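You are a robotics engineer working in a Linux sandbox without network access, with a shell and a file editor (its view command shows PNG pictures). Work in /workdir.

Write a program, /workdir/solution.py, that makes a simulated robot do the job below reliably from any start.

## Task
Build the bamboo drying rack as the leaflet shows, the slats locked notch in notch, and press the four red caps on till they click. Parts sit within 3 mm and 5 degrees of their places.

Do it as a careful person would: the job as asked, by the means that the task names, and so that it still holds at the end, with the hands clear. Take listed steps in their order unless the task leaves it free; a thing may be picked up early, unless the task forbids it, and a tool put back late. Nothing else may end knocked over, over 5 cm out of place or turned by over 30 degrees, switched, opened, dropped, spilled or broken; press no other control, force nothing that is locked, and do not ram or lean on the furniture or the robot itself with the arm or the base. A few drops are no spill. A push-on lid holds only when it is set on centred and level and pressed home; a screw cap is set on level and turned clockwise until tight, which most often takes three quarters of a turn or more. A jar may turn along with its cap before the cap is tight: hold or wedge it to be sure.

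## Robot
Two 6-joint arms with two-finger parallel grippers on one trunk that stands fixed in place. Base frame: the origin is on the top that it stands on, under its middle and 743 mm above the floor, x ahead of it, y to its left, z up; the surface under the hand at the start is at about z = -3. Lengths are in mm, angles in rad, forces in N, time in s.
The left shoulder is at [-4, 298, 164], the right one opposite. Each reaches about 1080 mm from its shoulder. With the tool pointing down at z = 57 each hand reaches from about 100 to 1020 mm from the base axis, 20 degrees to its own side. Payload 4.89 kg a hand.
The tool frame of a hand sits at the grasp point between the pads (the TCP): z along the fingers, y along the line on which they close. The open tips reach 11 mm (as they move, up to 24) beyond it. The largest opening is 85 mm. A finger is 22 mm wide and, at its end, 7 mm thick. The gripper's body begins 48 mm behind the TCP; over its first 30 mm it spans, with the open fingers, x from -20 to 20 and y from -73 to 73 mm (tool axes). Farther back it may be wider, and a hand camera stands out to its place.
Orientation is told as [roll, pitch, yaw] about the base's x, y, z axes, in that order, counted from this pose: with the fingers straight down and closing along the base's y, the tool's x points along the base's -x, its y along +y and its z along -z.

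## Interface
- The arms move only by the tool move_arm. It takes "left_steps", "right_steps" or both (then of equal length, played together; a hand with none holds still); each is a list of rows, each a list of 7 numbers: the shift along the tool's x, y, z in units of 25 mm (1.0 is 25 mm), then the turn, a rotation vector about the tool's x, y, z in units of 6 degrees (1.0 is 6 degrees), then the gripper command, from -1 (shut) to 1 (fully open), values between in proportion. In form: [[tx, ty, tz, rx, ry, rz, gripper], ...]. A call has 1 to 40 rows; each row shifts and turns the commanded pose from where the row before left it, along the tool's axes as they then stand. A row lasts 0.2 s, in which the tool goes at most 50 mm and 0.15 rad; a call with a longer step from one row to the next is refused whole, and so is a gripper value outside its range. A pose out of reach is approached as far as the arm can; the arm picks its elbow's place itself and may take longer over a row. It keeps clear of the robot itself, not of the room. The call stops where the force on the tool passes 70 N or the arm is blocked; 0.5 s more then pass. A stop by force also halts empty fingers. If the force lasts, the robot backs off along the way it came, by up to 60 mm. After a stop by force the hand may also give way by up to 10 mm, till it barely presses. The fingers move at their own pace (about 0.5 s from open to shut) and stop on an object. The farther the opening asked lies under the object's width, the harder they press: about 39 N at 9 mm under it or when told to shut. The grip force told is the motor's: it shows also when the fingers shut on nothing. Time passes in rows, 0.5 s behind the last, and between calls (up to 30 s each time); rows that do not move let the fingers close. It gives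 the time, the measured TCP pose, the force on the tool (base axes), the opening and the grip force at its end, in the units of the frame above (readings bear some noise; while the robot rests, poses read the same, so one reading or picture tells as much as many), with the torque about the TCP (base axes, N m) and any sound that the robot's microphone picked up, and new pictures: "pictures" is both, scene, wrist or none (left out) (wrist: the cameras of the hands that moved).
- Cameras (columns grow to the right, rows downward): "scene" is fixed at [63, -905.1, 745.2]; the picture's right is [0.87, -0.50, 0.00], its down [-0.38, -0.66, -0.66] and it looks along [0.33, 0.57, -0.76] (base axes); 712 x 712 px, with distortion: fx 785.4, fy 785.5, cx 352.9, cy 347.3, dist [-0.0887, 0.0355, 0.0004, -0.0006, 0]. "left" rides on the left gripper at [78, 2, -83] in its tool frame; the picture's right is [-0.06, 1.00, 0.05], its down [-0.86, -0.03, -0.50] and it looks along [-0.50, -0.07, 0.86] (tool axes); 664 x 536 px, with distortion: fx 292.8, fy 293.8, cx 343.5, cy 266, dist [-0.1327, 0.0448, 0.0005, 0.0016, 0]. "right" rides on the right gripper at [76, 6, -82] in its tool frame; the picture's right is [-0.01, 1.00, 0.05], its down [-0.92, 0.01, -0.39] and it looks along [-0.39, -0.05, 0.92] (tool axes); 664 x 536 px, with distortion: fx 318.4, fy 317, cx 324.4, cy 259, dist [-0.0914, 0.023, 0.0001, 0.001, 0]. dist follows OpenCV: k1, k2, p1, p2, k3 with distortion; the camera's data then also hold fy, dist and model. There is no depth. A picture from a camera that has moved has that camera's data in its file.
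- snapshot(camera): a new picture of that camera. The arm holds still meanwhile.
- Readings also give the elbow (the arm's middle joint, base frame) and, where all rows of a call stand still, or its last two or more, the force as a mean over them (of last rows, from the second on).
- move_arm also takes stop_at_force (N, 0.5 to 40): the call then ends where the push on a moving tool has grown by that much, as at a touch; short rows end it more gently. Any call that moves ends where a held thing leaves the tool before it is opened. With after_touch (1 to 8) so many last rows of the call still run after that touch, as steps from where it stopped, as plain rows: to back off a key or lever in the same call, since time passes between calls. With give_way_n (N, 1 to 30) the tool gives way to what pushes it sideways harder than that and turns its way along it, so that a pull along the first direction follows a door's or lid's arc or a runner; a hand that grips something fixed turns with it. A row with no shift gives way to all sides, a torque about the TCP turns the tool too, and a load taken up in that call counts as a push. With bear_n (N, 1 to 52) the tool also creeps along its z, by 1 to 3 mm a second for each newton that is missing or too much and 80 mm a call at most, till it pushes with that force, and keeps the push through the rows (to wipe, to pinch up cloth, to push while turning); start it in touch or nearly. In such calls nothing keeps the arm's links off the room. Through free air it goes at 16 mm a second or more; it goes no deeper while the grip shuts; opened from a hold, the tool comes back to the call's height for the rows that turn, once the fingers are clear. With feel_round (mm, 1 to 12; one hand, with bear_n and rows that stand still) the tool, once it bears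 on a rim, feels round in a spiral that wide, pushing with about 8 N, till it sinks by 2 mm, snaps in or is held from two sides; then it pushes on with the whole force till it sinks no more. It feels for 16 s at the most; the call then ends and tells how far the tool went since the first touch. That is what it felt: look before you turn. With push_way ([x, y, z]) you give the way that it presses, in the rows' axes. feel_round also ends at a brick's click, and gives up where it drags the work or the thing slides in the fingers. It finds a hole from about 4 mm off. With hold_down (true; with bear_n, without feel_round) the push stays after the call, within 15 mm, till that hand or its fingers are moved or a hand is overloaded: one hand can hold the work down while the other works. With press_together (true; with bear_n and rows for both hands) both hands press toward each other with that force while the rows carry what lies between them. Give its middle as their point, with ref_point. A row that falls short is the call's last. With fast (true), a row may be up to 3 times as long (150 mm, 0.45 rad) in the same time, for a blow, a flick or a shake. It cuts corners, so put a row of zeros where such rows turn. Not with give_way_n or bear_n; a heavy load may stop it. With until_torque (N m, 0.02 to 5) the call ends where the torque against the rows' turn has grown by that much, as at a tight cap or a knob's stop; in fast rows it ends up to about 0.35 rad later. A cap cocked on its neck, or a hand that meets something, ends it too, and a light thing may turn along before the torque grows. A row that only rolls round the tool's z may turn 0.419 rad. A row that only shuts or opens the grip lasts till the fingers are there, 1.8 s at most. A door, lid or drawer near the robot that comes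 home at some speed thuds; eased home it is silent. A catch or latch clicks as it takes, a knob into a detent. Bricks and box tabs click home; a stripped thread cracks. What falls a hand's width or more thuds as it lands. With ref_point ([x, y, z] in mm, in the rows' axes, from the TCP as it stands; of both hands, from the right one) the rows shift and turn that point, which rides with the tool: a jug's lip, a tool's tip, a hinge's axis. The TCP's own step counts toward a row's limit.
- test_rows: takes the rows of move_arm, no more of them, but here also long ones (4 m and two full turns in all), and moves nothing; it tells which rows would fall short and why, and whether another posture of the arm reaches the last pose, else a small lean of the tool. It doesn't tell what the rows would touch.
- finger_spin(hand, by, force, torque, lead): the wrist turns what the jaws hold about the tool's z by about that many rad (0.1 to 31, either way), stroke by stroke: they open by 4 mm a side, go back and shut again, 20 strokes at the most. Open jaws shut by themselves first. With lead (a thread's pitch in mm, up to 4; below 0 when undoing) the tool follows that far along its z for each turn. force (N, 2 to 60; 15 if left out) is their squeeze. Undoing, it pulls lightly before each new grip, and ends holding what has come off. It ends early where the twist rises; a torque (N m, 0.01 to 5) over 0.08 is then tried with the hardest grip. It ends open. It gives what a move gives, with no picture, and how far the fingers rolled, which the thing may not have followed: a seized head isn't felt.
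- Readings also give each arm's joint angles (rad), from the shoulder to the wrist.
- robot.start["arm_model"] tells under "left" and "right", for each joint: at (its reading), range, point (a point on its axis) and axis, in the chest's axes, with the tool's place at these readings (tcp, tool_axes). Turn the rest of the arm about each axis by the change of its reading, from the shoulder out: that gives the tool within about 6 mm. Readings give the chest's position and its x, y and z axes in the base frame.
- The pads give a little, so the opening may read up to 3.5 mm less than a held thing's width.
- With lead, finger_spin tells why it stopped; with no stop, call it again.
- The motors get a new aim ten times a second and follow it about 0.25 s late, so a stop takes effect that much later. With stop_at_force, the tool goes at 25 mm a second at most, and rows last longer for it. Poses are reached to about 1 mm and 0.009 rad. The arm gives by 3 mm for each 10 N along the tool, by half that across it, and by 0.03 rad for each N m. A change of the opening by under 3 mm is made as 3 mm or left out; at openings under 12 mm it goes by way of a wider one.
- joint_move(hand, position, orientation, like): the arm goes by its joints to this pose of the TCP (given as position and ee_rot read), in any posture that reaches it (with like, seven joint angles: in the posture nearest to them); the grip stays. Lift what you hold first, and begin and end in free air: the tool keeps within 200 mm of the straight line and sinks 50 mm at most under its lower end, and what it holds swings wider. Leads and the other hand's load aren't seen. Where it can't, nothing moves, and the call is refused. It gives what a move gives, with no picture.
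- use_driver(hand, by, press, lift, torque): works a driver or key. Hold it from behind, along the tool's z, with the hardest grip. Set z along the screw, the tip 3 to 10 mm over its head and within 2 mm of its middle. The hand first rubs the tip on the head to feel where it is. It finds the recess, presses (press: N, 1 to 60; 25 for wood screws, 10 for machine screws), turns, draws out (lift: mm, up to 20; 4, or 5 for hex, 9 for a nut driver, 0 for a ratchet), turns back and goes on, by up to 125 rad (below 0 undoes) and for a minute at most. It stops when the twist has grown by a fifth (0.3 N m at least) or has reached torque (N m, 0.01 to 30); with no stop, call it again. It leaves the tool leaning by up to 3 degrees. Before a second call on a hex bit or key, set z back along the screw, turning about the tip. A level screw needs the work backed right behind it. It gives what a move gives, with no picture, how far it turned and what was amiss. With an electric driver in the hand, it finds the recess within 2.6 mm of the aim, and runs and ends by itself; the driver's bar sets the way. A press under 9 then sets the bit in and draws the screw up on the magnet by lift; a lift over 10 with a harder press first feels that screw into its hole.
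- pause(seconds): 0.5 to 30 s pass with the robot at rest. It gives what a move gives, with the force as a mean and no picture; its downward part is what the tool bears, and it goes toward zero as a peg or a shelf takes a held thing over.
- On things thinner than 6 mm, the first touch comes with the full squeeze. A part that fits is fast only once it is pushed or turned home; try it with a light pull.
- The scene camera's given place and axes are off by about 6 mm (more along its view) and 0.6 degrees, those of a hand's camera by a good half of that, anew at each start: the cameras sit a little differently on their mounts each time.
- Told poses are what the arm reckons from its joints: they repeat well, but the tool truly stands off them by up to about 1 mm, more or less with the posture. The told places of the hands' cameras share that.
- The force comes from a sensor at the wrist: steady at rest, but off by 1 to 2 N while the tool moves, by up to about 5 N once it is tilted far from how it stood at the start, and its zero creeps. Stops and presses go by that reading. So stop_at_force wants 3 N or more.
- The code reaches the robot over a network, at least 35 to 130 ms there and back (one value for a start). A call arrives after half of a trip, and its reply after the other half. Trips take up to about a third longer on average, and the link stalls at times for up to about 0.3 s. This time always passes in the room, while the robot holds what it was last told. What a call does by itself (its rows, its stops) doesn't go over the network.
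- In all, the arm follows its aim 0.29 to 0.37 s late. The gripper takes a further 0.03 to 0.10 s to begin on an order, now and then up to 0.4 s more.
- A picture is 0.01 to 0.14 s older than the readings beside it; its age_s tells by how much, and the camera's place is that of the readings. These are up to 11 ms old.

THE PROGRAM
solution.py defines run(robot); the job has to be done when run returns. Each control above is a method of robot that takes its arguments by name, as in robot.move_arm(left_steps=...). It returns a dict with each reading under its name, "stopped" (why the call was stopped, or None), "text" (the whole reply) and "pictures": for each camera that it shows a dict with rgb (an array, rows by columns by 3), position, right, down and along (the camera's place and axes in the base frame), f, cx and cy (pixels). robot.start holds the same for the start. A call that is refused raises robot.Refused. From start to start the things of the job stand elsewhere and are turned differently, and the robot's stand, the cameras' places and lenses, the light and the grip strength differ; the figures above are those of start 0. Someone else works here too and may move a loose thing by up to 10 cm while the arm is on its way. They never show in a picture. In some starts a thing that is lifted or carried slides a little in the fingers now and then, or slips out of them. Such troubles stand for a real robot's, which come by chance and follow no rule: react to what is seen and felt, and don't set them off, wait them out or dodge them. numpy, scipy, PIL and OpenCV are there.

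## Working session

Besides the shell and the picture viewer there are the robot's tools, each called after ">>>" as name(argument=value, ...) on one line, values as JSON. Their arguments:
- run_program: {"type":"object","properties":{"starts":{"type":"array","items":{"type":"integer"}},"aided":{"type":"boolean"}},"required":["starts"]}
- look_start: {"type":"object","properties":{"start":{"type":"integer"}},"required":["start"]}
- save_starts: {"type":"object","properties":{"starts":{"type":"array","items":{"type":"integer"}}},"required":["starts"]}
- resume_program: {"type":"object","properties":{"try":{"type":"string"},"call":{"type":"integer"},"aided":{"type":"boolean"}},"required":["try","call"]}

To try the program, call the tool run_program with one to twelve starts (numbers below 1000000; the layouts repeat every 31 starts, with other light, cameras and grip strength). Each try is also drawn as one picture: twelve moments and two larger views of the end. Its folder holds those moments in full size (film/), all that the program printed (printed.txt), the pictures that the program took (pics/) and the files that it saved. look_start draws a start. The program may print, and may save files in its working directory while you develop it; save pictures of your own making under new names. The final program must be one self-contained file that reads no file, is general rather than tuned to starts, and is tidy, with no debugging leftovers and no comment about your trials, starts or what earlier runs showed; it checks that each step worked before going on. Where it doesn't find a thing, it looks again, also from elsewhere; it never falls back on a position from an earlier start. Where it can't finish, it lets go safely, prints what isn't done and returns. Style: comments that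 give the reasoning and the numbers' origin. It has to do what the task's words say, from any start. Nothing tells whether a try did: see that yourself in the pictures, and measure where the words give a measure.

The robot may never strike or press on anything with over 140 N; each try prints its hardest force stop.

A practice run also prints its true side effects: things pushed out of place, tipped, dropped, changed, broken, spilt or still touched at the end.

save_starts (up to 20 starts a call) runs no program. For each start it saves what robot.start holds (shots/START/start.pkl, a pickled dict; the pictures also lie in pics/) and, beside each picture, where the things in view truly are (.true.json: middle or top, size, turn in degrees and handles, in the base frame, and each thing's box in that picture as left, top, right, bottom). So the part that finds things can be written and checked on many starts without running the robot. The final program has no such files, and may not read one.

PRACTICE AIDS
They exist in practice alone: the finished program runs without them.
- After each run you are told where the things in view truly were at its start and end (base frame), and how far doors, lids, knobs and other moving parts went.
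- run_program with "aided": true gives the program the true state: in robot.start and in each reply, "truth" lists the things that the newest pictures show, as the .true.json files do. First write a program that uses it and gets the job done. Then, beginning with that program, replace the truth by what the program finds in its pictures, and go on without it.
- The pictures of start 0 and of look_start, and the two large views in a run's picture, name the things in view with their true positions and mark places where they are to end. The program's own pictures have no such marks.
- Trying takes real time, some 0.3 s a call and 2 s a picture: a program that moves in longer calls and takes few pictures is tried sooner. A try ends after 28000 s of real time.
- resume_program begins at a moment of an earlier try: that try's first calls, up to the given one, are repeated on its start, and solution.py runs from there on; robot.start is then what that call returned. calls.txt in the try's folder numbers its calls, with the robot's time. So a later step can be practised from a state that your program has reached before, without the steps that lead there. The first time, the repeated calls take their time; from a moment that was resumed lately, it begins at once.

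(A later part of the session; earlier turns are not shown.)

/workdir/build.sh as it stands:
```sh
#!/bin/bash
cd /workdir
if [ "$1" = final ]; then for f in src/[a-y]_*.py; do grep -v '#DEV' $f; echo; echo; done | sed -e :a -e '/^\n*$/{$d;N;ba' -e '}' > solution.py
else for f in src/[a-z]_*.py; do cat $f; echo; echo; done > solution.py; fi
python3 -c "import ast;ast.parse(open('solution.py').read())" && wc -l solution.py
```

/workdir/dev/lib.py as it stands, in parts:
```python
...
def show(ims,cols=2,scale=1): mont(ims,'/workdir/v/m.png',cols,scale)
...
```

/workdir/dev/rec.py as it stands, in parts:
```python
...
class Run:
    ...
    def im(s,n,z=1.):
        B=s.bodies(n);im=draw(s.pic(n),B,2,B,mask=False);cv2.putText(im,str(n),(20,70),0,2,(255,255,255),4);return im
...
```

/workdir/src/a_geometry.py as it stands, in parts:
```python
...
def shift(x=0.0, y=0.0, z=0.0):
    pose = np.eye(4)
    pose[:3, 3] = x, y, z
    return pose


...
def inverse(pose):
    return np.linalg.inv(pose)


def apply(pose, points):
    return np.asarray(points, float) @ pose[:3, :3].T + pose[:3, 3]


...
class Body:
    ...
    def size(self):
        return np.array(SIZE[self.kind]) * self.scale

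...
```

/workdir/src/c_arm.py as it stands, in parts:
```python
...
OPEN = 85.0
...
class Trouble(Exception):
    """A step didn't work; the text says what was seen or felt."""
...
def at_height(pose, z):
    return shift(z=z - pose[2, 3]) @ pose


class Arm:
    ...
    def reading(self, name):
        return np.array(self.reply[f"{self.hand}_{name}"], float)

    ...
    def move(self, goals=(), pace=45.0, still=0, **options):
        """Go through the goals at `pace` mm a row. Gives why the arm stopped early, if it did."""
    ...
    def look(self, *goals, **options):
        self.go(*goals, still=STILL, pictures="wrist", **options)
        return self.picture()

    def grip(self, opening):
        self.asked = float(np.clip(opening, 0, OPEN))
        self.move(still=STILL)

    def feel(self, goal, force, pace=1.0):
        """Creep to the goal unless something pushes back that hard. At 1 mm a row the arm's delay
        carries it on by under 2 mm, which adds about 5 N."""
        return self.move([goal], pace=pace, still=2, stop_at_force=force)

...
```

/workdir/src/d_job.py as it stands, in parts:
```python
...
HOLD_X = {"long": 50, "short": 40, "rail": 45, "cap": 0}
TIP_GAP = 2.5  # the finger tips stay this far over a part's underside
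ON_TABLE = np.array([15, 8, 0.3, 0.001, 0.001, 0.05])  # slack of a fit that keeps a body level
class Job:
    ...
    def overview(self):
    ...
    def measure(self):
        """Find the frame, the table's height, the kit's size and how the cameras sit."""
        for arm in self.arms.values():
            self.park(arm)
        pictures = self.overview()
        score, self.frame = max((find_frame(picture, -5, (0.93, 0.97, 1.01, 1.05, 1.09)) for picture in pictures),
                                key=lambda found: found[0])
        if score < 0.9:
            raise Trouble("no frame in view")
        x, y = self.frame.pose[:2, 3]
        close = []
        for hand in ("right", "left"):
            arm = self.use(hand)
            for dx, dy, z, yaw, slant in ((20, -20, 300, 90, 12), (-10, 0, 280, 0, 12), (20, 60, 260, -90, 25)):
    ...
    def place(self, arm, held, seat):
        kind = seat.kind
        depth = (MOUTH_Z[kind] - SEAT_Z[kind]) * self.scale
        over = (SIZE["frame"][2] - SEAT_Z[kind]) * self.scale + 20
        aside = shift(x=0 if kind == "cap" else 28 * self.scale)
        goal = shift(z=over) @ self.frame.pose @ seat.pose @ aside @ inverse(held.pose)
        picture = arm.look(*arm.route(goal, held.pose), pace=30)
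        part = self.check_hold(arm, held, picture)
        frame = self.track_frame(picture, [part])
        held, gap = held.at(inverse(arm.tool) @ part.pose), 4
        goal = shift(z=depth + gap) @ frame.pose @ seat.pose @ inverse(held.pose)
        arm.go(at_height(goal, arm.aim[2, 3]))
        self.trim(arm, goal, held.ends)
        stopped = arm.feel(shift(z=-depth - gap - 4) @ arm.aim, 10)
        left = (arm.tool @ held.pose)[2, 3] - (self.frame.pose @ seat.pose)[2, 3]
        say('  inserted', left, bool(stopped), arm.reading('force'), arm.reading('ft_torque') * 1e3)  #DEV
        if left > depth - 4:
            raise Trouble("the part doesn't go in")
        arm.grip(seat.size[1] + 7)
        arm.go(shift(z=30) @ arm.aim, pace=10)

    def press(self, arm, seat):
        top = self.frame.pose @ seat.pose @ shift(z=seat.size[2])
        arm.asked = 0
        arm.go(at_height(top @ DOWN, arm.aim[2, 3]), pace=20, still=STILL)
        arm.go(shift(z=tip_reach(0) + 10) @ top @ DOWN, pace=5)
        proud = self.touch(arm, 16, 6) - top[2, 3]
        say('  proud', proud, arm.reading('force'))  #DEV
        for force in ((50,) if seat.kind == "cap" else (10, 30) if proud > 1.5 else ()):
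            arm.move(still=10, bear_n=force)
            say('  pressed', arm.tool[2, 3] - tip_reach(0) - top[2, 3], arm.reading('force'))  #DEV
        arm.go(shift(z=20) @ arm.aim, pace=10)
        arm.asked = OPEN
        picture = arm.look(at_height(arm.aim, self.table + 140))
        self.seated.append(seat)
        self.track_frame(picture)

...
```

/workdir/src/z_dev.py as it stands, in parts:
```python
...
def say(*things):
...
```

View /workdir/v/m.png

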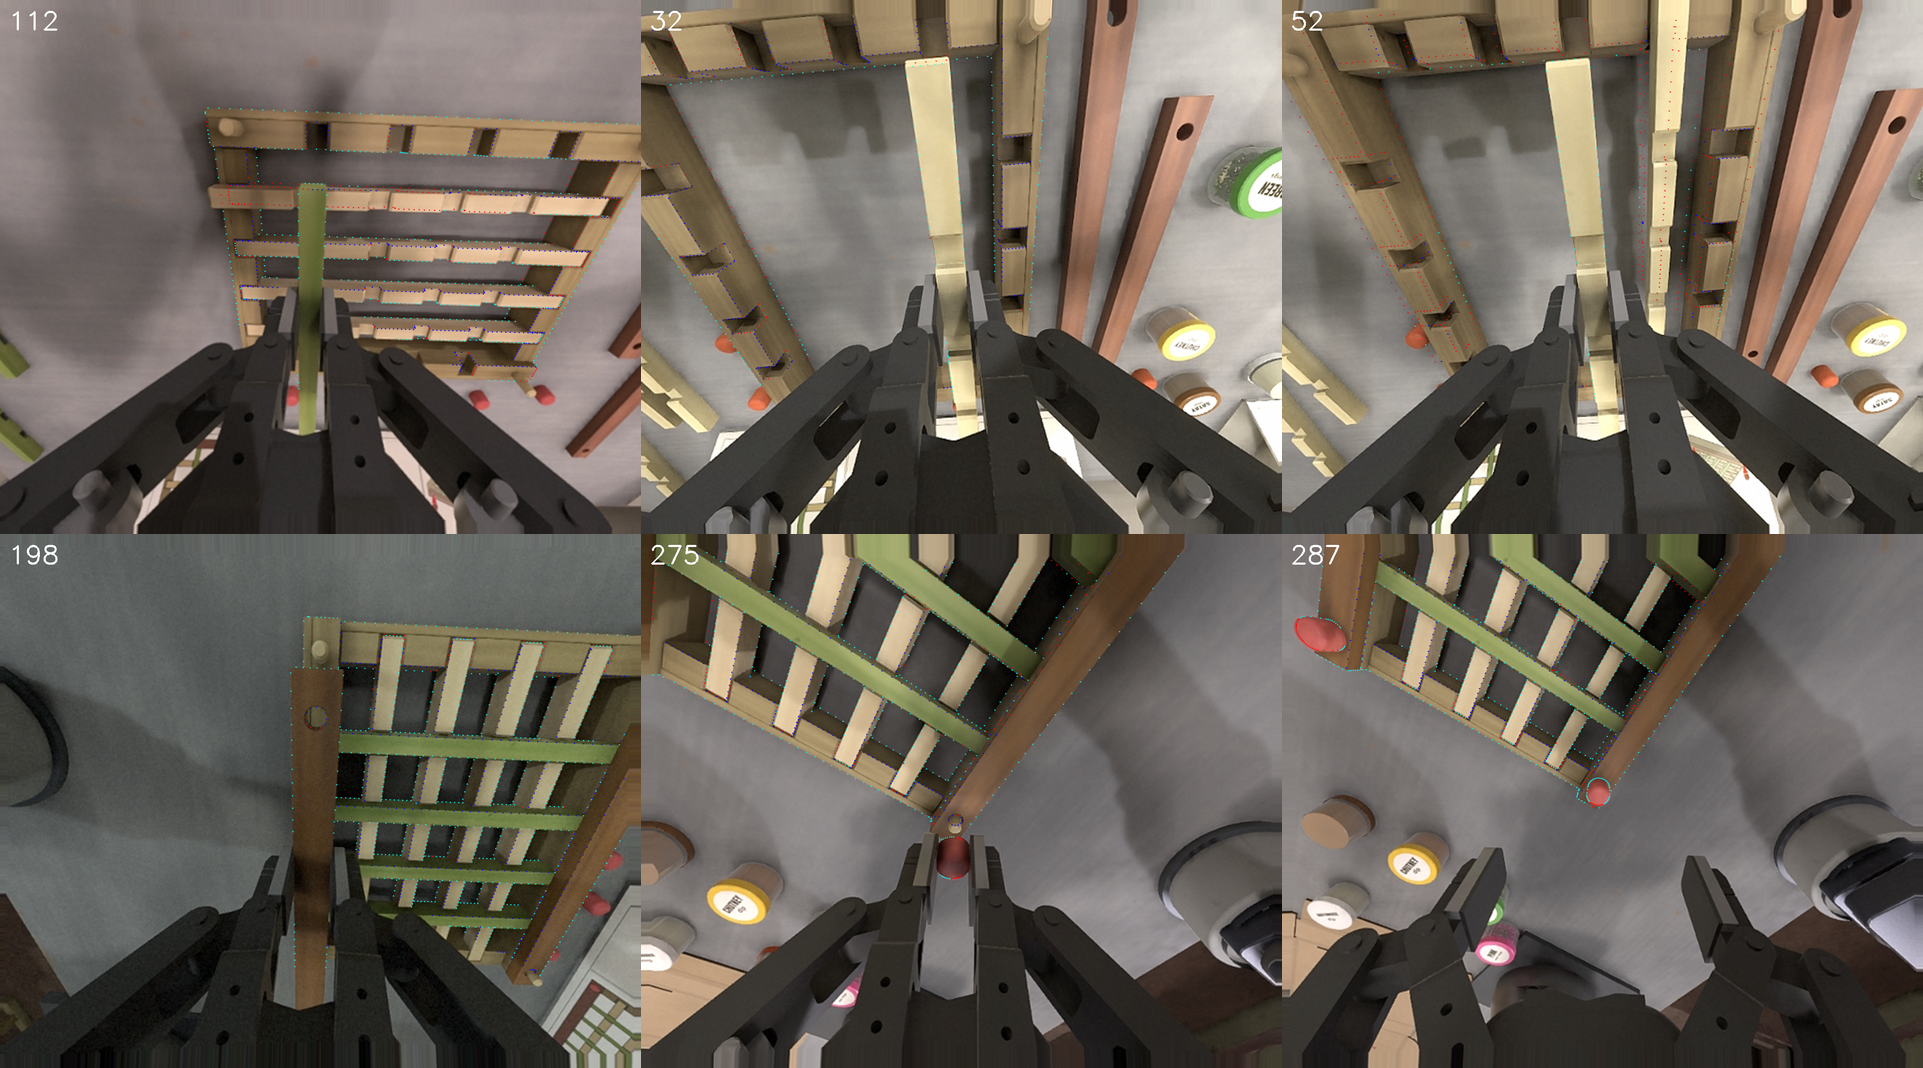

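```bash
cd /workdir && grep -E 'held|inserted|long right' runs/012_start1/say.txt | tail -5 | cut -c1-120; python3 - <<'E'
s=open('src/d_job.py').read()
s=s.replace('aside = shift(x=0 if kind == "cap" else 28 * self.scale)','aside = shift(x=ASIDE[kind] * self.scale)')
s=s.replace('TIP_GAP =','ASIDE = {"long": 40, "short": 20, "rail": 30, "cap": 0}\nTIP_GAP =',1)
a=s.index('        stopped = arm.feel(shift(z=-depth');b=s.index('        arm.grip(seat.size[1] + 7)')
s=s[:a]+'''        left, target = depth + gap, self.frame.pose @ seat.pose
        for _ in range(4):
            arm.feel(shift(z=-left - 3) @ arm.aim, 10)
            hold = inverse(held.pose)[0, 3]
            left = apply(arm.tool @ held.pose, [hold, 0, 0])[2] - target[2, 3]
            say('  inserted', left, arm.reading('force'), arm.reading('ft_torque') * 1e3)  #DEV
            if left < 2.5 or kind in ("rail", "cap") or left > depth - 2:
                break
            away = 1.6 if (left > depth / 2) == (hold < 0) else -1.6
            arm.move([shift(*away * target[:3, 0]) @ arm.aim], pace=0.8)
        if left > 2.5 and kind != "cap":
            raise Trouble("the part doesn't go in")
'''+s[b:]
s=s.replace("pictures = self.overview()\n                    self.loose","arm.asked = OPEN; pictures = [arm.look(at_height(arm.aim, self.table + 220))] + self.overview()\n                    self.loose")
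s=s.replace('''        for force in ((50,) if seat.kind == "cap" else (10, 30) if proud > 1.5 else ()):''','''        for force in ((20, 50) if proud > 1.5 else ()):''')
open('src/d_job.py','w').write(s)
E
./build.sh
```

```text
#92   held [6.2 0.4 0.1 -0.0 4.1 -0.1] 1.00 [1.0 0.1 0.6 3.0 16.8 1.5] 11.20
#95   inserted 4.87 True [-0.6 0.6 1.3] [-170.0 -40.0 0.0]
#112   held [-0.1 0.0 0.0 -0.0 2.1 -0.1] 0.93 [0.3 0.3 0.7 3.0 11.6 3.8] 11.20
#118   inserted 15.24 True [0.7 0.1 1.1] [10.0 100.0 30.0]
    self.place(arm, held, seat)
1043 solution.py
```

>>> run_program(starts=[0,3,6,7,8,9,10,13], aided=true)

```text
start 0: the program ran to its end; ended at 370 s after 156 calls; force stops 0; side effects: none; picture: runs/013_start0/film.png
truly, at the start (base frame, mm): rack frame middle [280.0, -171.0, 24.0], turned -2.0 degrees; long slat middle [385.0, -307.0, 5.0], turned 6.0 degrees; short slat middle [355.0, -639.0, 5.0], turned 7.0 degrees; long slat middle [403.0, -341.0, 5.0], turned 9.0 degrees; short slat middle [462.0, -501.0, 5.0], turned 1.0 degrees; long slat middle [422.0, -383.0, 5.0], turned -174.0 degrees; short slat middle [396.0, -554.0, 5.0], turned 6.0 degrees; long slat middle [411.0, -581.0, 5.0], turned -174.0 degrees; short slat middle [292.0, 28.0, 5.0], turned 8.0 degrees; top rail middle [269.0, 101.0, 3.0], turned 3.0 degrees; top rail middle [379.0, -460.0, 3.0], turned 12.0 degrees; peg cap middle [468.0, -6.0, 5.0], turned 154.0 degrees; peg cap middle [451.0, 73.0, 5.0], turned -23.0 degrees; peg cap middle [489.0, -167.0, 5.0], turned 97.0 degrees; peg cap middle [456.0, -182.0, 5.0], turned -144.0 degrees; leaflet middle [631.0, -142.0, 130.0], turned -82.0 degrees
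truly, at the end (base frame, mm): rack frame middle [279.0, -172.0, 24.0], turned -2.0 degrees; long slat middle [282.0, -116.0, 16.0], turned -2.0 degrees; short slat middle [355.0, -639.0, 5.0], turned 7.0 degrees; long slat middle [281.0, -154.0, 16.0], turned -2.0 degrees; short slat middle [304.0, -173.0, 22.0], turned 88.0 degrees; long slat middle [279.0, -191.0, 16.0], turned 178.0 degrees; short slat middle [242.0, -174.0, 37.0], turned 85.0 degrees; long slat middle [277.0, -230.0, 16.0], turned 178.0 degrees; short slat middle [351.0, -175.0, 22.0], turned 88.0 degrees; top rail middle [269.0, 101.0, 3.0], turned 3.0 degrees; top rail middle [379.0, -460.0, 3.0], turned 12.0 degrees; peg cap middle [468.0, -6.0, 5.0], turned 154.0 degrees; peg cap middle [451.0, 73.0, 5.0], turned -23.0 degrees; peg cap middle [489.0, -167.0, 5.0], turned 97.0 degrees; peg cap middle [456.0, -182.0, 5.0], turned -144.0 degrees; sambal middle [293.0, 318.0, 12.0], turned -119.0 degrees
Trouble("the part doesn't go in")

start 3: the program ran to its end; ended at 435 s after 174 calls; force stops 0; side effects: none; picture: runs/013_start3/film.png
truly, at the start (base frame, mm): rack frame middle [302.0, 32.0, 27.0], turned -91.0 degrees; long slat middle [318.0, -142.0, 7.0], turned -1.0 degrees; short slat middle [348.0, -196.0, 7.0], turned 180.0 degrees; long slat middle [461.0, -327.0, 7.0], turned -2.0 degrees; short slat middle [316.0, -354.0, 7.0], turned -15.0 degrees; long slat middle [314.0, -226.0, 7.0], turned -2.0 degrees; short slat middle [240.0, -398.0, 7.0], turned -9.0 degrees; long slat middle [333.0, -282.0, 7.0], turned 8.0 degrees; short slat middle [283.0, -451.0, 7.0], turned -4.0 degrees; top rail middle [338.0, 295.0, 5.0], turned 8.0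 degrees; top rail middle [341.0, 216.0, 5.0], turned -4.0 degrees; peg cap middle [447.0, 171.0, 7.0], turned 102.0 degrees; peg cap middle [446.0, 67.0, 7.0], turned 109.0 degrees; peg cap middle [449.0, 13.0, 7.0], turned -21.0 degrees; peg cap middle [461.0, -67.0, 7.0], turned -152.0 degrees; leaflet middle [588.0, -7.0, 132.0], turned -91.0 degrees
truly, at the end (base frame, mm): rack frame middle [302.0, 33.0, 27.0], turned -91.0 degrees; long slat middle [361.0, 32.0, 19.0], turned 89.0 degrees; short slat middle [301.0, -41.0, 25.0], turned 179.0 degrees; long slat middle [242.0, 33.0, 19.0], turned 89.0 degrees; short slat middle [302.0, 8.0, 25.0], turned -1.0 degrees; long slat middle [322.0, 32.0, 19.0], turned 89.0 degrees; short slat middle [240.0, -398.0, 7.0], turned -9.0 degrees; long slat middle [282.0, 33.0, 19.0], turned 89.0 degrees; short slat middle [283.0, -451.0, 7.0], turned -4.0 degrees; top rail middle [338.0, 295.0, 5.0], turned 8.0 degrees; top rail middle [341.0, 216.0, 5.0], turned -4.0 degrees; peg cap middle [447.0, 171.0, 7.0], turned 102.0 degrees; peg cap middle [446.0, 67.0, 7.0], turned 109.0 degrees; peg cap middle [449.0, 13.0, 7.0], turned -21.0 degrees; peg cap middle [461.0, -67.0, 7.0], turned -152.0 degrees; chutney middle [275.0, 348.0, 15.0], turned -118.0 degrees
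Trouble('the right arm stopped: stopped in row 3 (right hand): the arm was blocked; the commanded pose is now the measured one')

start 6: the program ran to its end; ended at 706 s after 291 calls; force stops 0; side effects: none; picture: runs/013_start6/film.png
truly, at the start (base frame, mm): rack frame middle [197.0, 49.0, 27.0], turned -89.0 degrees; long slat middle [231.0, -126.0, 8.0], turned -177.0 degrees; short slat middle [305.0, -299.0, 8.0], turned 11.0 degrees; long slat middle [345.0, -445.0, 8.0], turned 3.0 degrees; short slat middle [343.0, -356.0, 8.0], turned -2.0 degrees; long slat middle [363.0, 290.0, 8.0], turned -3.0 degrees; short slat middle [342.0, -210.0, 8.0], turned 0.0 degrees; long slat middle [251.0, -253.0, 8.0], turned 6.0 degrees; short slat middle [365.0, -172.0, 8.0], turned -4.0 degrees; top rail middle [356.0, -397.0, 6.0], turned 175.0 degrees; top rail middle [315.0, 249.0, 6.0], turned -1.0 degrees; peg cap middle [412.0, 189.0, 8.0], turned 104.0 degrees; peg cap middle [363.0, 320.0, 8.0], turned -167.0 degrees; peg cap middle [411.0, -15.0, 8.0], turned 47.0 degrees; peg cap middle [402.0, -65.0, 8.0], turned 172.0 degrees; leaflet middle [592.0, -16.0, 132.0], turned -89.0 degrees
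truly, at the end (base frame, mm): rack frame middle [197.0, 49.0, 27.0], turned -89.0 degrees; long slat middle [256.0, 50.0, 19.0], turned -89.0 degrees; short slat middle [197.0, 73.0, 25.0], turned 1.0 degrees; long slat middle [139.0, 48.0, 19.0], turned -89.0 degrees; short slat middle [196.0, 121.0, 25.0], turned 1.0 degrees; long slat middle [217.0, 49.0, 19.0], turned -89.0 degrees; short slat middle [198.0, 25.0, 25.0], turned 1.0 degrees; long slat middle [178.0, 48.0, 19.0], turned 91.0 degrees; short slat middle [198.0, -24.0, 25.0], turned 1.0 degrees; top rail middle [100.0, 48.0, 39.0], turned 91.0 degrees; top rail middle [295.0, 49.0, 39.0], turned -89.0 degrees; peg cap middle [294.0, 169.0, 53.0], turned 151.0 degrees; peg cap middle [98.0, 167.0, 53.0], turned -14.0 degrees; peg cap middle [296.0, -69.0, 53.0], turned 2.0 degrees; peg cap middle [101.0, -72.0, 53.0], turned 20.0 degrees; chutney middle [310.0, 384.0, 16.0], turned -109.0 degrees

start 7: the program ran to its end; ended at 121 s after 39 calls; force stops 0; side effects: lat long0 was dropped, not set down; picture: runs/013_start7/film.png
truly, at the start (base frame, mm): rack frame middle [345.0, -124.0, 26.0], turned -82.0 degrees; long slat middle [385.0, -284.0, 6.0], turned 10.0 degrees; short slat middle [373.0, -340.0, 6.0], turned -174.0 degrees; long slat middle [316.0, -507.0, 6.0], turned 174.0 degrees; short slat middle [421.0, -455.0, 6.0], turned 2.0 degrees; long slat middle [434.0, -369.0, 6.0], turned 9.0 degrees; short slat middle [421.0, -402.0, 6.0], turned 11.0 degrees; long slat middle [432.0, -568.0, 6.0], turned 14.0 degrees; short slat middle [583.0, -484.0, 6.0], turned 16.0 degrees; top rail middle [395.0, 144.0, 4.0], turned 5.0 degrees; top rail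 middle [336.0, 84.0, 4.0], turned -4.0 degrees; peg cap middle [532.0, -90.0, 6.0], turned 129.0 degrees; peg cap middle [561.0, -267.0, 6.0], turned 166.0 degrees; peg cap middle [518.0, 49.0, 6.0], turned -160.0 degrees; peg cap middle [495.0, -152.0, 6.0], turned 85.0 degrees; pink food colour bottle middle [583.0, -786.0, 404.0], turned -82.0 degrees
truly, at the end (base frame, mm): rack frame middle [285.0, -124.0, 26.0], turned -82.0 degrees; long slat middle [400.0, -75.0, 6.0], turned 98.0 degrees; short slat middle [373.0, -340.0, 6.0], turned -174.0 degrees; long slat middle [316.0, -507.0, 6.0], turned 174.0 degrees; short slat middle [421.0, -455.0, 6.0], turned 2.0 degrees; long slat middle [434.0, -369.0, 6.0], turned 9.0 degrees; short slat middle [421.0, -402.0, 6.0], turned 11.0 degrees; long slat middle [432.0, -568.0, 6.0], turned 14.0 degrees; short slat middle [583.0, -484.0, 6.0], turned 16.0 degrees; top rail middle [395.0, 144.0, 4.0], turned 5.0 degrees; top rail middle [336.0, 84.0, 4.0], turned -4.0 degrees; peg cap middle [532.0, -90.0, 6.0], turned 129.0 degrees; peg cap middle [561.0, -267.0, 6.0], turned 166.0 degrees; peg cap middle [518.0, 49.0, 6.0], turned -160.0 degrees; peg cap middle [495.0, -152.0, 6.0], turned 85.0 degrees; sambal middle [324.0, 330.0, 12.0], turned -120.0 degrees
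Trouble("the frame isn't where it was")

start 8: the program ran to its end; ended at 370 s after 153 calls; force stops 0; side effects: none; picture: runs/013_start8/film.png
truly, at the start (base frame, mm): rack frame middle [331.0, 35.0, 25.0], turned -89.0 degrees; long slat middle [314.0, -163.0, 6.0], turned -5.0 degrees; short slat middle [371.0, -437.0, 6.0], turned -2.0 degrees; long slat middle [553.0, -337.0, 6.0], turned 7.0 degrees; short slat middle [408.0, -500.0, 6.0], turned 7.0 degrees; long slat middle [378.0, -244.0, 6.0], turned -1.0 degrees; short slat middle [284.0, -385.0, 6.0], turned -8.0 degrees; long slat middle [358.0, -281.0, 6.0], turned 1.0 degrees; short slat middle [378.0, -205.0, 6.0], turned -3.0 degrees; top rail middle [370.0, 281.0, 4.0], turned 14.0 degrees; top rail middle [454.0, 217.0, 4.0], turned -2.0 degrees; peg cap middle [509.0, 121.0, 6.0], turned -52.0 degrees; peg cap middle [462.0, -12.0, 6.0], turned 71.0 degrees; peg cap middle [498.0, 157.0, 6.0], turned -79.0 degrees; peg cap middle [505.0, -48.0, 6.0], turned 82.0 degrees; leaflet middle [638.0, -31.0, 131.0], turned -90.0 degrees
truly, at the end (base frame, mm): rack frame middle [327.0, 35.0, 25.0], turned -89.0 degrees; long slat middle [385.0, 36.0, 18.0], turned 91.0 degrees; short slat middle [326.0, 59.0, 24.0], turned 1.0 degrees; long slat middle [269.0, 34.0, 18.0], turned 91.0 degrees; short slat middle [408.0, -500.0, 6.0], turned 7.0 degrees; long slat middle [346.0, 36.0, 18.0], turned 91.0 degrees; short slat middle [327.0, 11.0, 24.0], turned 1.0 degrees; long slat middle [308.0, 35.0, 18.0], turned 91.0 degrees; short slat middle [328.0, -37.0, 24.0], turned 1.0 degrees; top rail middle [370.0, 281.0, 4.0], turned 14.0 degrees; top rail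 middle [454.0, 217.0, 4.0], turned -2.0 degrees; peg cap middle [509.0, 121.0, 6.0], turned -52.0 degrees; peg cap middle [462.0, -12.0, 6.0], turned 71.0 degrees; peg cap middle [498.0, 157.0, 6.0], turned -79.0 degrees; peg cap middle [505.0, -48.0, 6.0], turned 82.0 degrees; chutney middle [324.0, 365.0, 13.0], turned -61.0 degrees
Trouble("the part doesn't go in")

start 9: the program ran to its end; ended at 989 s after 346 calls; force stops 0; side effects: none; picture: runs/013_start9/film.png
truly, at the start (base frame, mm): rack frame middle [319.0, 64.0, 23.0], turned -84.0 degrees; long slat middle [281.0, -126.0, 2.0], turned -175.0 degrees; short slat middle [501.0, -292.0, 2.0], turned 8.0 degrees; long slat middle [312.0, -176.0, 2.0], turned 0.0 degrees; short slat middle [376.0, -341.0, 2.0], turned 1.0 degrees; long slat middle [326.0, -217.0, 2.0], turned 3.0 degrees; short slat middle [323.0, -393.0, 2.0], turned 5.0 degrees; long slat middle [404.0, -249.0, 2.0], turned 8.0 degrees; short slat middle [358.0, -439.0, 2.0], turned 9.0 degrees; top rail middle [369.0, 334.0, 0.0], turned 4.0 degrees; top rail middle [491.0, 295.0, 0.0], turned -161.0 degrees; peg cap middle [490.0, 210.0, 2.0], turned 103.0 degrees; peg cap middle [456.0, 130.0, 2.0], turned 64.0 degrees; peg cap middle [493.0, 94.0, 2.0], turned 142.0 degrees; peg cap middle [485.0, -100.0, 2.0], turned 55.0 degrees; leaflet middle [626.0, 36.0, 126.0], turned -85.0 degrees
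truly, at the end (base frame, mm): rack frame middle [319.0, 64.0, 23.0], turned -84.0 degrees; long slat middle [382.0, 70.0, 14.0], turned -84.0 degrees; short slat middle [327.0, -15.0, 21.0], turned 6.0 degrees; long slat middle [340.0, 66.0, 15.0], turned 96.0 degrees; short slat middle [321.0, 37.0, 21.0], turned 6.0 degrees; long slat middle [298.0, 62.0, 15.0], turned 96.0 degrees; short slat middle [316.0, 90.0, 21.0], turned -174.0 degrees; long slat middle [255.0, 57.0, 14.0], turned 96.0 degrees; short slat middle [311.0, 143.0, 21.0], turned -174.0 degrees; top rail middle [425.0, 75.0, 36.0], turned -84.0 degrees; top rail middle [214.0, 53.0, 36.0], turned 96.0 degrees; peg cap middle [490.0, 210.0, 2.0], turned 103.0 degrees; peg cap middle [456.0, 130.0, 2.0], turned 64.0 degrees; peg cap middle [493.0, 94.0, 2.0], turned 142.0 degrees; peg cap middle [485.0, -100.0, 2.0], turned 55.0 degrees; green pot middle [218.0, 393.0, 9.0], turned -83.0 degrees

start 10: the program ran to its end; ended at 337 s after 133 calls; force stops 0; side effects: none; picture: runs/013_start10/film.png
truly, at the start (base frame, mm): rack frame middle [322.0, -3.0, 28.0], turned -82.0 degrees; long slat middle [392.0, -178.0, 7.0], turned 17.0 degrees; short slat middle [391.0, -282.0, 7.0], turned -168.0 degrees; long slat middle [401.0, -241.0, 7.0], turned 6.0 degrees; short slat middle [370.0, -426.0, 7.0], turned 9.0 degrees; long slat middle [324.0, -380.0, 7.0], turned 9.0 degrees; short slat middle [414.0, -462.0, 7.0], turned 5.0 degrees; long slat middle [388.0, -326.0, 7.0], turned 7.0 degrees; short slat middle [400.0, -507.0, 7.0], turned -2.0 degrees; top rail middle [264.0, 217.0, 5.0], turned 15.0 degrees; top rail middle [312.0, 172.0, 5.0], turned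 9.0 degrees; peg cap middle [454.0, 153.0, 7.0], turned 110.0 degrees; peg cap middle [452.0, 57.0, 7.0], turned 25.0 degrees; peg cap middle [508.0, -87.0, 7.0], turned -141.0 degrees; peg cap middle [482.0, -55.0, 7.0], turned -16.0 degrees; leaflet middle [623.0, -32.0, 132.0], turned -82.0 degrees
truly, at the end (base frame, mm): rack frame middle [322.0, -3.0, 28.0], turned -82.0 degrees; long slat middle [382.0, 5.0, 19.0], turned 98.0 degrees; short slat middle [332.0, -78.0, 26.0], turned -172.0 degrees; long slat middle [342.0, 0.0, 19.0], turned 98.0 degrees; short slat middle [344.0, -25.0, 36.0], turned 8.0 degrees; long slat middle [262.0, -11.0, 19.0], turned -82.0 degrees; short slat middle [414.0, -462.0, 7.0], turned 5.0 degrees; long slat middle [302.0, -6.0, 19.0], turned 97.0 degrees; short slat middle [400.0, -507.0, 7.0], turned -2.0 degrees; top rail middle [264.0, 217.0, 5.0], turned 15.0 degrees; top rail middle [312.0, 172.0, 5.0], turned 9.0 degrees; peg cap middle [454.0, 153.0, 7.0], turned 110.0 degrees; peg cap middle [452.0, 57.0, 7.0], turned 25.0 degrees; peg cap middle [508.0, -87.0, 7.0], turned -141.0 degrees; peg cap middle [482.0, -55.0, 7.0], turned -16.0 degrees; satay middle [349.0, 352.0, 15.0], turned -40.0 degrees
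Trouble("the frame isn't where it was")

start 13: the program ran to its end; ended at 148 s after 52 calls; force stops 0; side effects: none; picture: runs/013_start13/film.png
truly, at the start (base frame, mm): rack frame middle [283.0, -109.0, 23.0], turned -91.0 degrees; long slat middle [233.0, -293.0, 3.0], turned -4.0 degrees; short slat middle [317.0, -372.0, 3.0], turned 171.0 degrees; long slat middle [291.0, -332.0, 3.0], turned -6.0 degrees; short slat middle [306.0, -519.0, 3.0], turned 5.0 degrees; long slat middle [302.0, -465.0, 3.0], turned 3.0 degrees; short slat middle [337.0, -546.0, 3.0], turned 6.0 degrees; long slat middle [295.0, -414.0, 3.0], turned -2.0 degrees; short slat middle [151.0, -612.0, 3.0], turned -9.0 degrees; top rail middle [343.0, 149.0, 2.0], turned 5.0 degrees; top rail middle [288.0, 80.0, 2.0], turned 174.0 degrees; peg cap middle [418.0, -14.0, 3.0], turned 68.0 degrees; peg cap middle [442.0, -123.0, 3.0], turned -172.0 degrees; peg cap middle [407.0, -281.0, 3.0], turned -44.0 degrees; peg cap middle [420.0, -186.0, 3.0], turned 73.0 degrees; leaflet middle [564.0, -173.0, 128.0], turned -91.0 degrees
truly, at the end (base frame, mm): rack frame middle [285.0, -109.0, 23.0], turned -91.0 degrees; long slat middle [344.0, -110.0, 15.0], turned 89.0 degrees; short slat middle [317.0, -372.0, 3.0], turned 171.0 degrees; long slat middle [291.0, -332.0, 3.0], turned -6.0 degrees; short slat middle [306.0, -519.0, 3.0], turned 5.0 degrees; long slat middle [302.0, -465.0, 3.0], turned 3.0 degrees; short slat middle [337.0, -546.0, 3.0], turned 6.0 degrees; long slat middle [295.0, -414.0, 3.0], turned -2.0 degrees; short slat middle [151.0, -612.0, 3.0], turned -9.0 degrees; top rail middle [343.0, 149.0, 2.0], turned 5.0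 degrees; top rail middle [288.0, 80.0, 2.0], turned 174.0 degrees; peg cap middle [418.0, -14.0, 3.0], turned 68.0 degrees; peg cap middle [442.0, -123.0, 3.0], turned -172.0 degrees; peg cap middle [407.0, -281.0, 3.0], turned -44.0 degrees; peg cap middle [420.0, -186.0, 3.0], turned 73.0 degrees; sambal middle [293.0, 295.0, 11.0], turned -105.0 degrees
truly, parts that move: sample box inner wall turns from 90 (shut) to 0 (open) degrees: 0 at the start, 0 to 0 on the way, 0 at the end
Trouble("the part doesn't go in")
```

```bash
cd /workdir/runs; for s in 0 3 7 8 9 10 13; do echo == $s; grep -v -E '^ |^$|Traceback|loose|calib|run_path|real time' 013_start$s/say.txt | tail -7 | cut -c1-170; done; echo; grep loose 013_start9/say.txt | grep -o "('cap.*"; grep -h '!' 013_start*/say.txt | grep -v snap | cut -c1-200
```

```text
== 0
#141   part [-0.7 -0.3 0.0 -0.0 -0.0 -2.8] 0.97 (0.79 0.00 1.00)
#142   part [0.2 0.0 -0.0 -0.0 -0.0 0.1] 1.00 (0.75 0.00 0.81)
#145   held [2.5 0.2 -0.0 -0.3 -2.3 -1.6] 0.89 [0.3 0.2 0.7 2.9 15.0 2.9] 11.50
#145   frame [0.2 -0.2 -0.4 1.8 -1.8 -0.2] 0.83 [0.1 0.0 0.1 1.0 0.8 0.5]
#147    trim [0.2 1.1 -0.7 0.9 1.1 -0.1]
#148    trim [-0.3 0.3 -0.5 0.4 0.3 0.1]
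#149   inserted 14.01 [-0.1 0.3 -0.1] [10.0 20.0 20.0]
== 3
#168    ! 415.10 ['hardest press of base, trunk or arm so far: 84 N']
#169    ! 418.00 ['hardest press of base, trunk or arm so far: 84 N']
#170    ! 421.90 ['hardest press of base, trunk or arm so far: 84 N']
#171    ! 425.60 ['hardest press of base, trunk or arm so far: 84 N']
#172    ! 429.50 ['hardest press of base, trunk or arm so far: 84 N']
#173    ! 432.30 ['hardest press of base, trunk or arm so far: 84 N']
#174    ! 434.80 ['hardest press of base, trunk or arm so far: 84 N']
== 7
#27 long right -49.77 -0.00 [384.7 -283.7] 10.30 98.06
#28   part [0.5 0.2 -0.0 0.0 0.1 -0.9] 1.00 (1.00 0.00 1.00)
#29   part [-0.0 0.4 0.0 0.0 0.0 0.6] 1.00 (1.00 0.00 0.81)
#32   held [0.2 0.3 -0.1 -0.0 0.2 0.4] 1.00 [0.2 0.1 0.6 3.0 9.0 1.2] 12.00
#32   frame [7.5 4.1 -0.0 0.0 0.1 -4.3] 0.19 [0.1 0.4 0.2 1.9 1.8 2.3]
== 8
#136   held [-2.2 0.5 -0.1 0.3 -0.2 -1.8] 1.00 [0.2 0.1 0.6 2.9 9.4 1.9] 11.50
#136   frame [-0.0 -0.2 0.4 0.2 -0.4 0.2] 0.85 [0.0 0.0 0.1 1.0 0.7 0.4]
#138    trim [-0.3 -0.1 0.5 -0.3 0.0 -0.6]
#139   inserted 6.17 [0.2 -0.9 1.0] [100.0 80.0 0.0]
#141   inserted 6.07 [0.8 -0.3 0.2] [60.0 10.0 0.0]
#143   inserted 6.17 [1.2 -0.6 0.5] [90.0 70.0 -10.0]
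#145   inserted 6.37 [1.4 -0.2 0.6] [50.0 80.0 -10.0]
== 9
#334   held [-0.1 -0.4 -0.0 0.0 -0.7 0.9] 0.19 [0.3 0.4 0.7 3.0 12.8 3.9] 85.00
#334   frame [-0.5 0.5 0.2 -2.3 -1.1 1.4] 0.82 [0.1 0.1 0.1 1.4 1.2 0.6]
#336    trim [-1.2 0.0 -2.1 -0.7 0.4 -2.5]
#337    trim [0.2 0.0 -0.0 0.7 0.4 -0.4]
#338   inserted -2.82 [-0.3 -1.2 0.6] [160.0 -50.0 30.0]
#343   proud -4.34 [-0.2 -0.7 0.6]
#345   frame [0.2 -0.6 -0.1 -0.4 -0.2 0.0] 0.73 [0.1 0.1 0.2 1.6 1.5 0.8]
== 10
#117   proud 0.41 [-0.1 0.5 0.5]
#119   frame [0.8 -0.1 0.3 2.1 1.8 -0.7] 0.81 [0.1 0.0 0.1 1.0 0.7 0.3]
#121 short right -40.17 -0.00 [369.6 -425.6] 9.06 7.47
#122   part [0.4 -0.6 0.0 0.0 -0.0 -0.4] 0.94 (0.99 0.00 1.00)
#123   part [-0.0 0.1 -0.0 -0.0 0.0 0.1] 1.00 (0.97 0.00 1.00)
#126   held [2.2 -0.1 -0.0 0.0 4.8 0.1] 0.88 [0.2 0.1 0.6 3.0 11.4 1.2] 12.00
#126   frame [-0.1 -0.8 -0.1 1.4 0.4 -0.2] 0.42 [0.0 0.1 0.1 0.9 0.7 0.5]
== 13
#35   held [-4.9 0.1 0.1 -0.0 7.5 -8.5] 0.96 [1.0 0.2 0.7 3.0 14.4 1.9] 11.70
#35   frame [-0.0 0.5 0.2 0.4 0.6 1.4] 0.79 [0.1 0.1 0.1 1.6 1.4 1.0]
#37    trim [0.4 -0.5 -0.2 0.4 -0.5 -1.2]
#38   inserted 5.37 [-1.5 -0.1 -0.2] [120.0 -240.0 130.0]
#40   inserted 5.37 [-0.9 0.5 -0.9] [-90.0 -210.0 60.0]
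#42   inserted 5.47 [-0.8 0.5 -0.9] [-120.0 -180.0 80.0]
#44   inserted 5.37 [-0.8 0.2 -0.3] [-110.0 -140.0 20.0]

('cap', [491.0, 209.0]), ('cap', [493.0, 93.0]), ('cap', [456.0, 129.0]), ('cap', [485.0, -101.0])]
#151    ! 363.60 ['the right forearm leant on something, up to 100 N', 'hardest press of base, trunk or arm so far: 84 N', 'stopped in row 12 (right hand): the arm was blocked (forearm on something ou
#152    ! 365.40 ['hardest press of base, trunk or arm so far: 84 N']
#153    ! 367.80 ['hardest press of base, trunk or arm so far: 84 N']
#154    ! 371.70 ['hardest press of base, trunk or arm so far: 84 N']
#155    ! 375.40 ['hardest press of base, trunk or arm so far: 84 N']
#156    ! 379.30 ['hardest press of base, trunk or arm so far: 84 N']
#157    ! 382.10 ['hardest press of base, trunk or arm so far: 84 N']
#158    ! 384.60 ['hardest press of base, trunk or arm so far: 84 N']
#166    ! 411.30 ['the right forearm leant on something, up to 25 N', 'hardest press of base, trunk or arm so far: 84 N', 'stopped in row 16 (right hand): the arm was blocked (forearm on something out
#167    ! 413.20 ['the right forearm leant on something, up to 43 N', 'hardest press of base, trunk or arm so far: 84 N', 'stopped in row 3 (right hand): the arm was blocked; the commanded pose is now
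#168    ! 415.10 ['hardest press of base, trunk or arm so far: 84 N']
#169    ! 418.00 ['hardest press of base, trunk or arm so far: 84 N']
#170    ! 421.90 ['hardest press of base, trunk or arm so far: 84 N']
#171    ! 425.60 ['hardest press of base, trunk or arm so far: 84 N']
#172    ! 429.50 ['hardest press of base, trunk or arm so far: 84 N']
#173    ! 432.30 ['hardest press of base, trunk or arm so far: 84 N']
#174    ! 434.80 ['hardest press of base, trunk or arm so far: 84 N']
```

```bash
cd /workdir/dev; python3 - <<'E'
from rec import *
ims=[]
for s in(0,8,13,10,9):
    A=Run(f'013_start{s}');a=sorted(A.fits);ims.append(A.im(a[-1]))
ims.append(A.im(a[-2]))
show(ims,3,.42)
A=Run('013_start3');n=max(A.fits)
for k in range(n,n+3):
    nm,kw,r=A.calls[k];print(k,len(kw['right_steps']),r['right_position'],r['right_ee_rot'],r['right_force'],r['right_joint angles'],r['right_gripper_width'])
E
```

```text
143 5 [301.2, 9.2, 139.3] [-0.002, -0.002, -0.014] [0.2, 0.0, -0.6] [0.784, 0.094, 0.0, 2.028, 2.124, 1.573, 0.799] 85.2Traceback (most recent call last):
  File "<stdin>", line 9, in <module>
KeyError: 'right_position'
```

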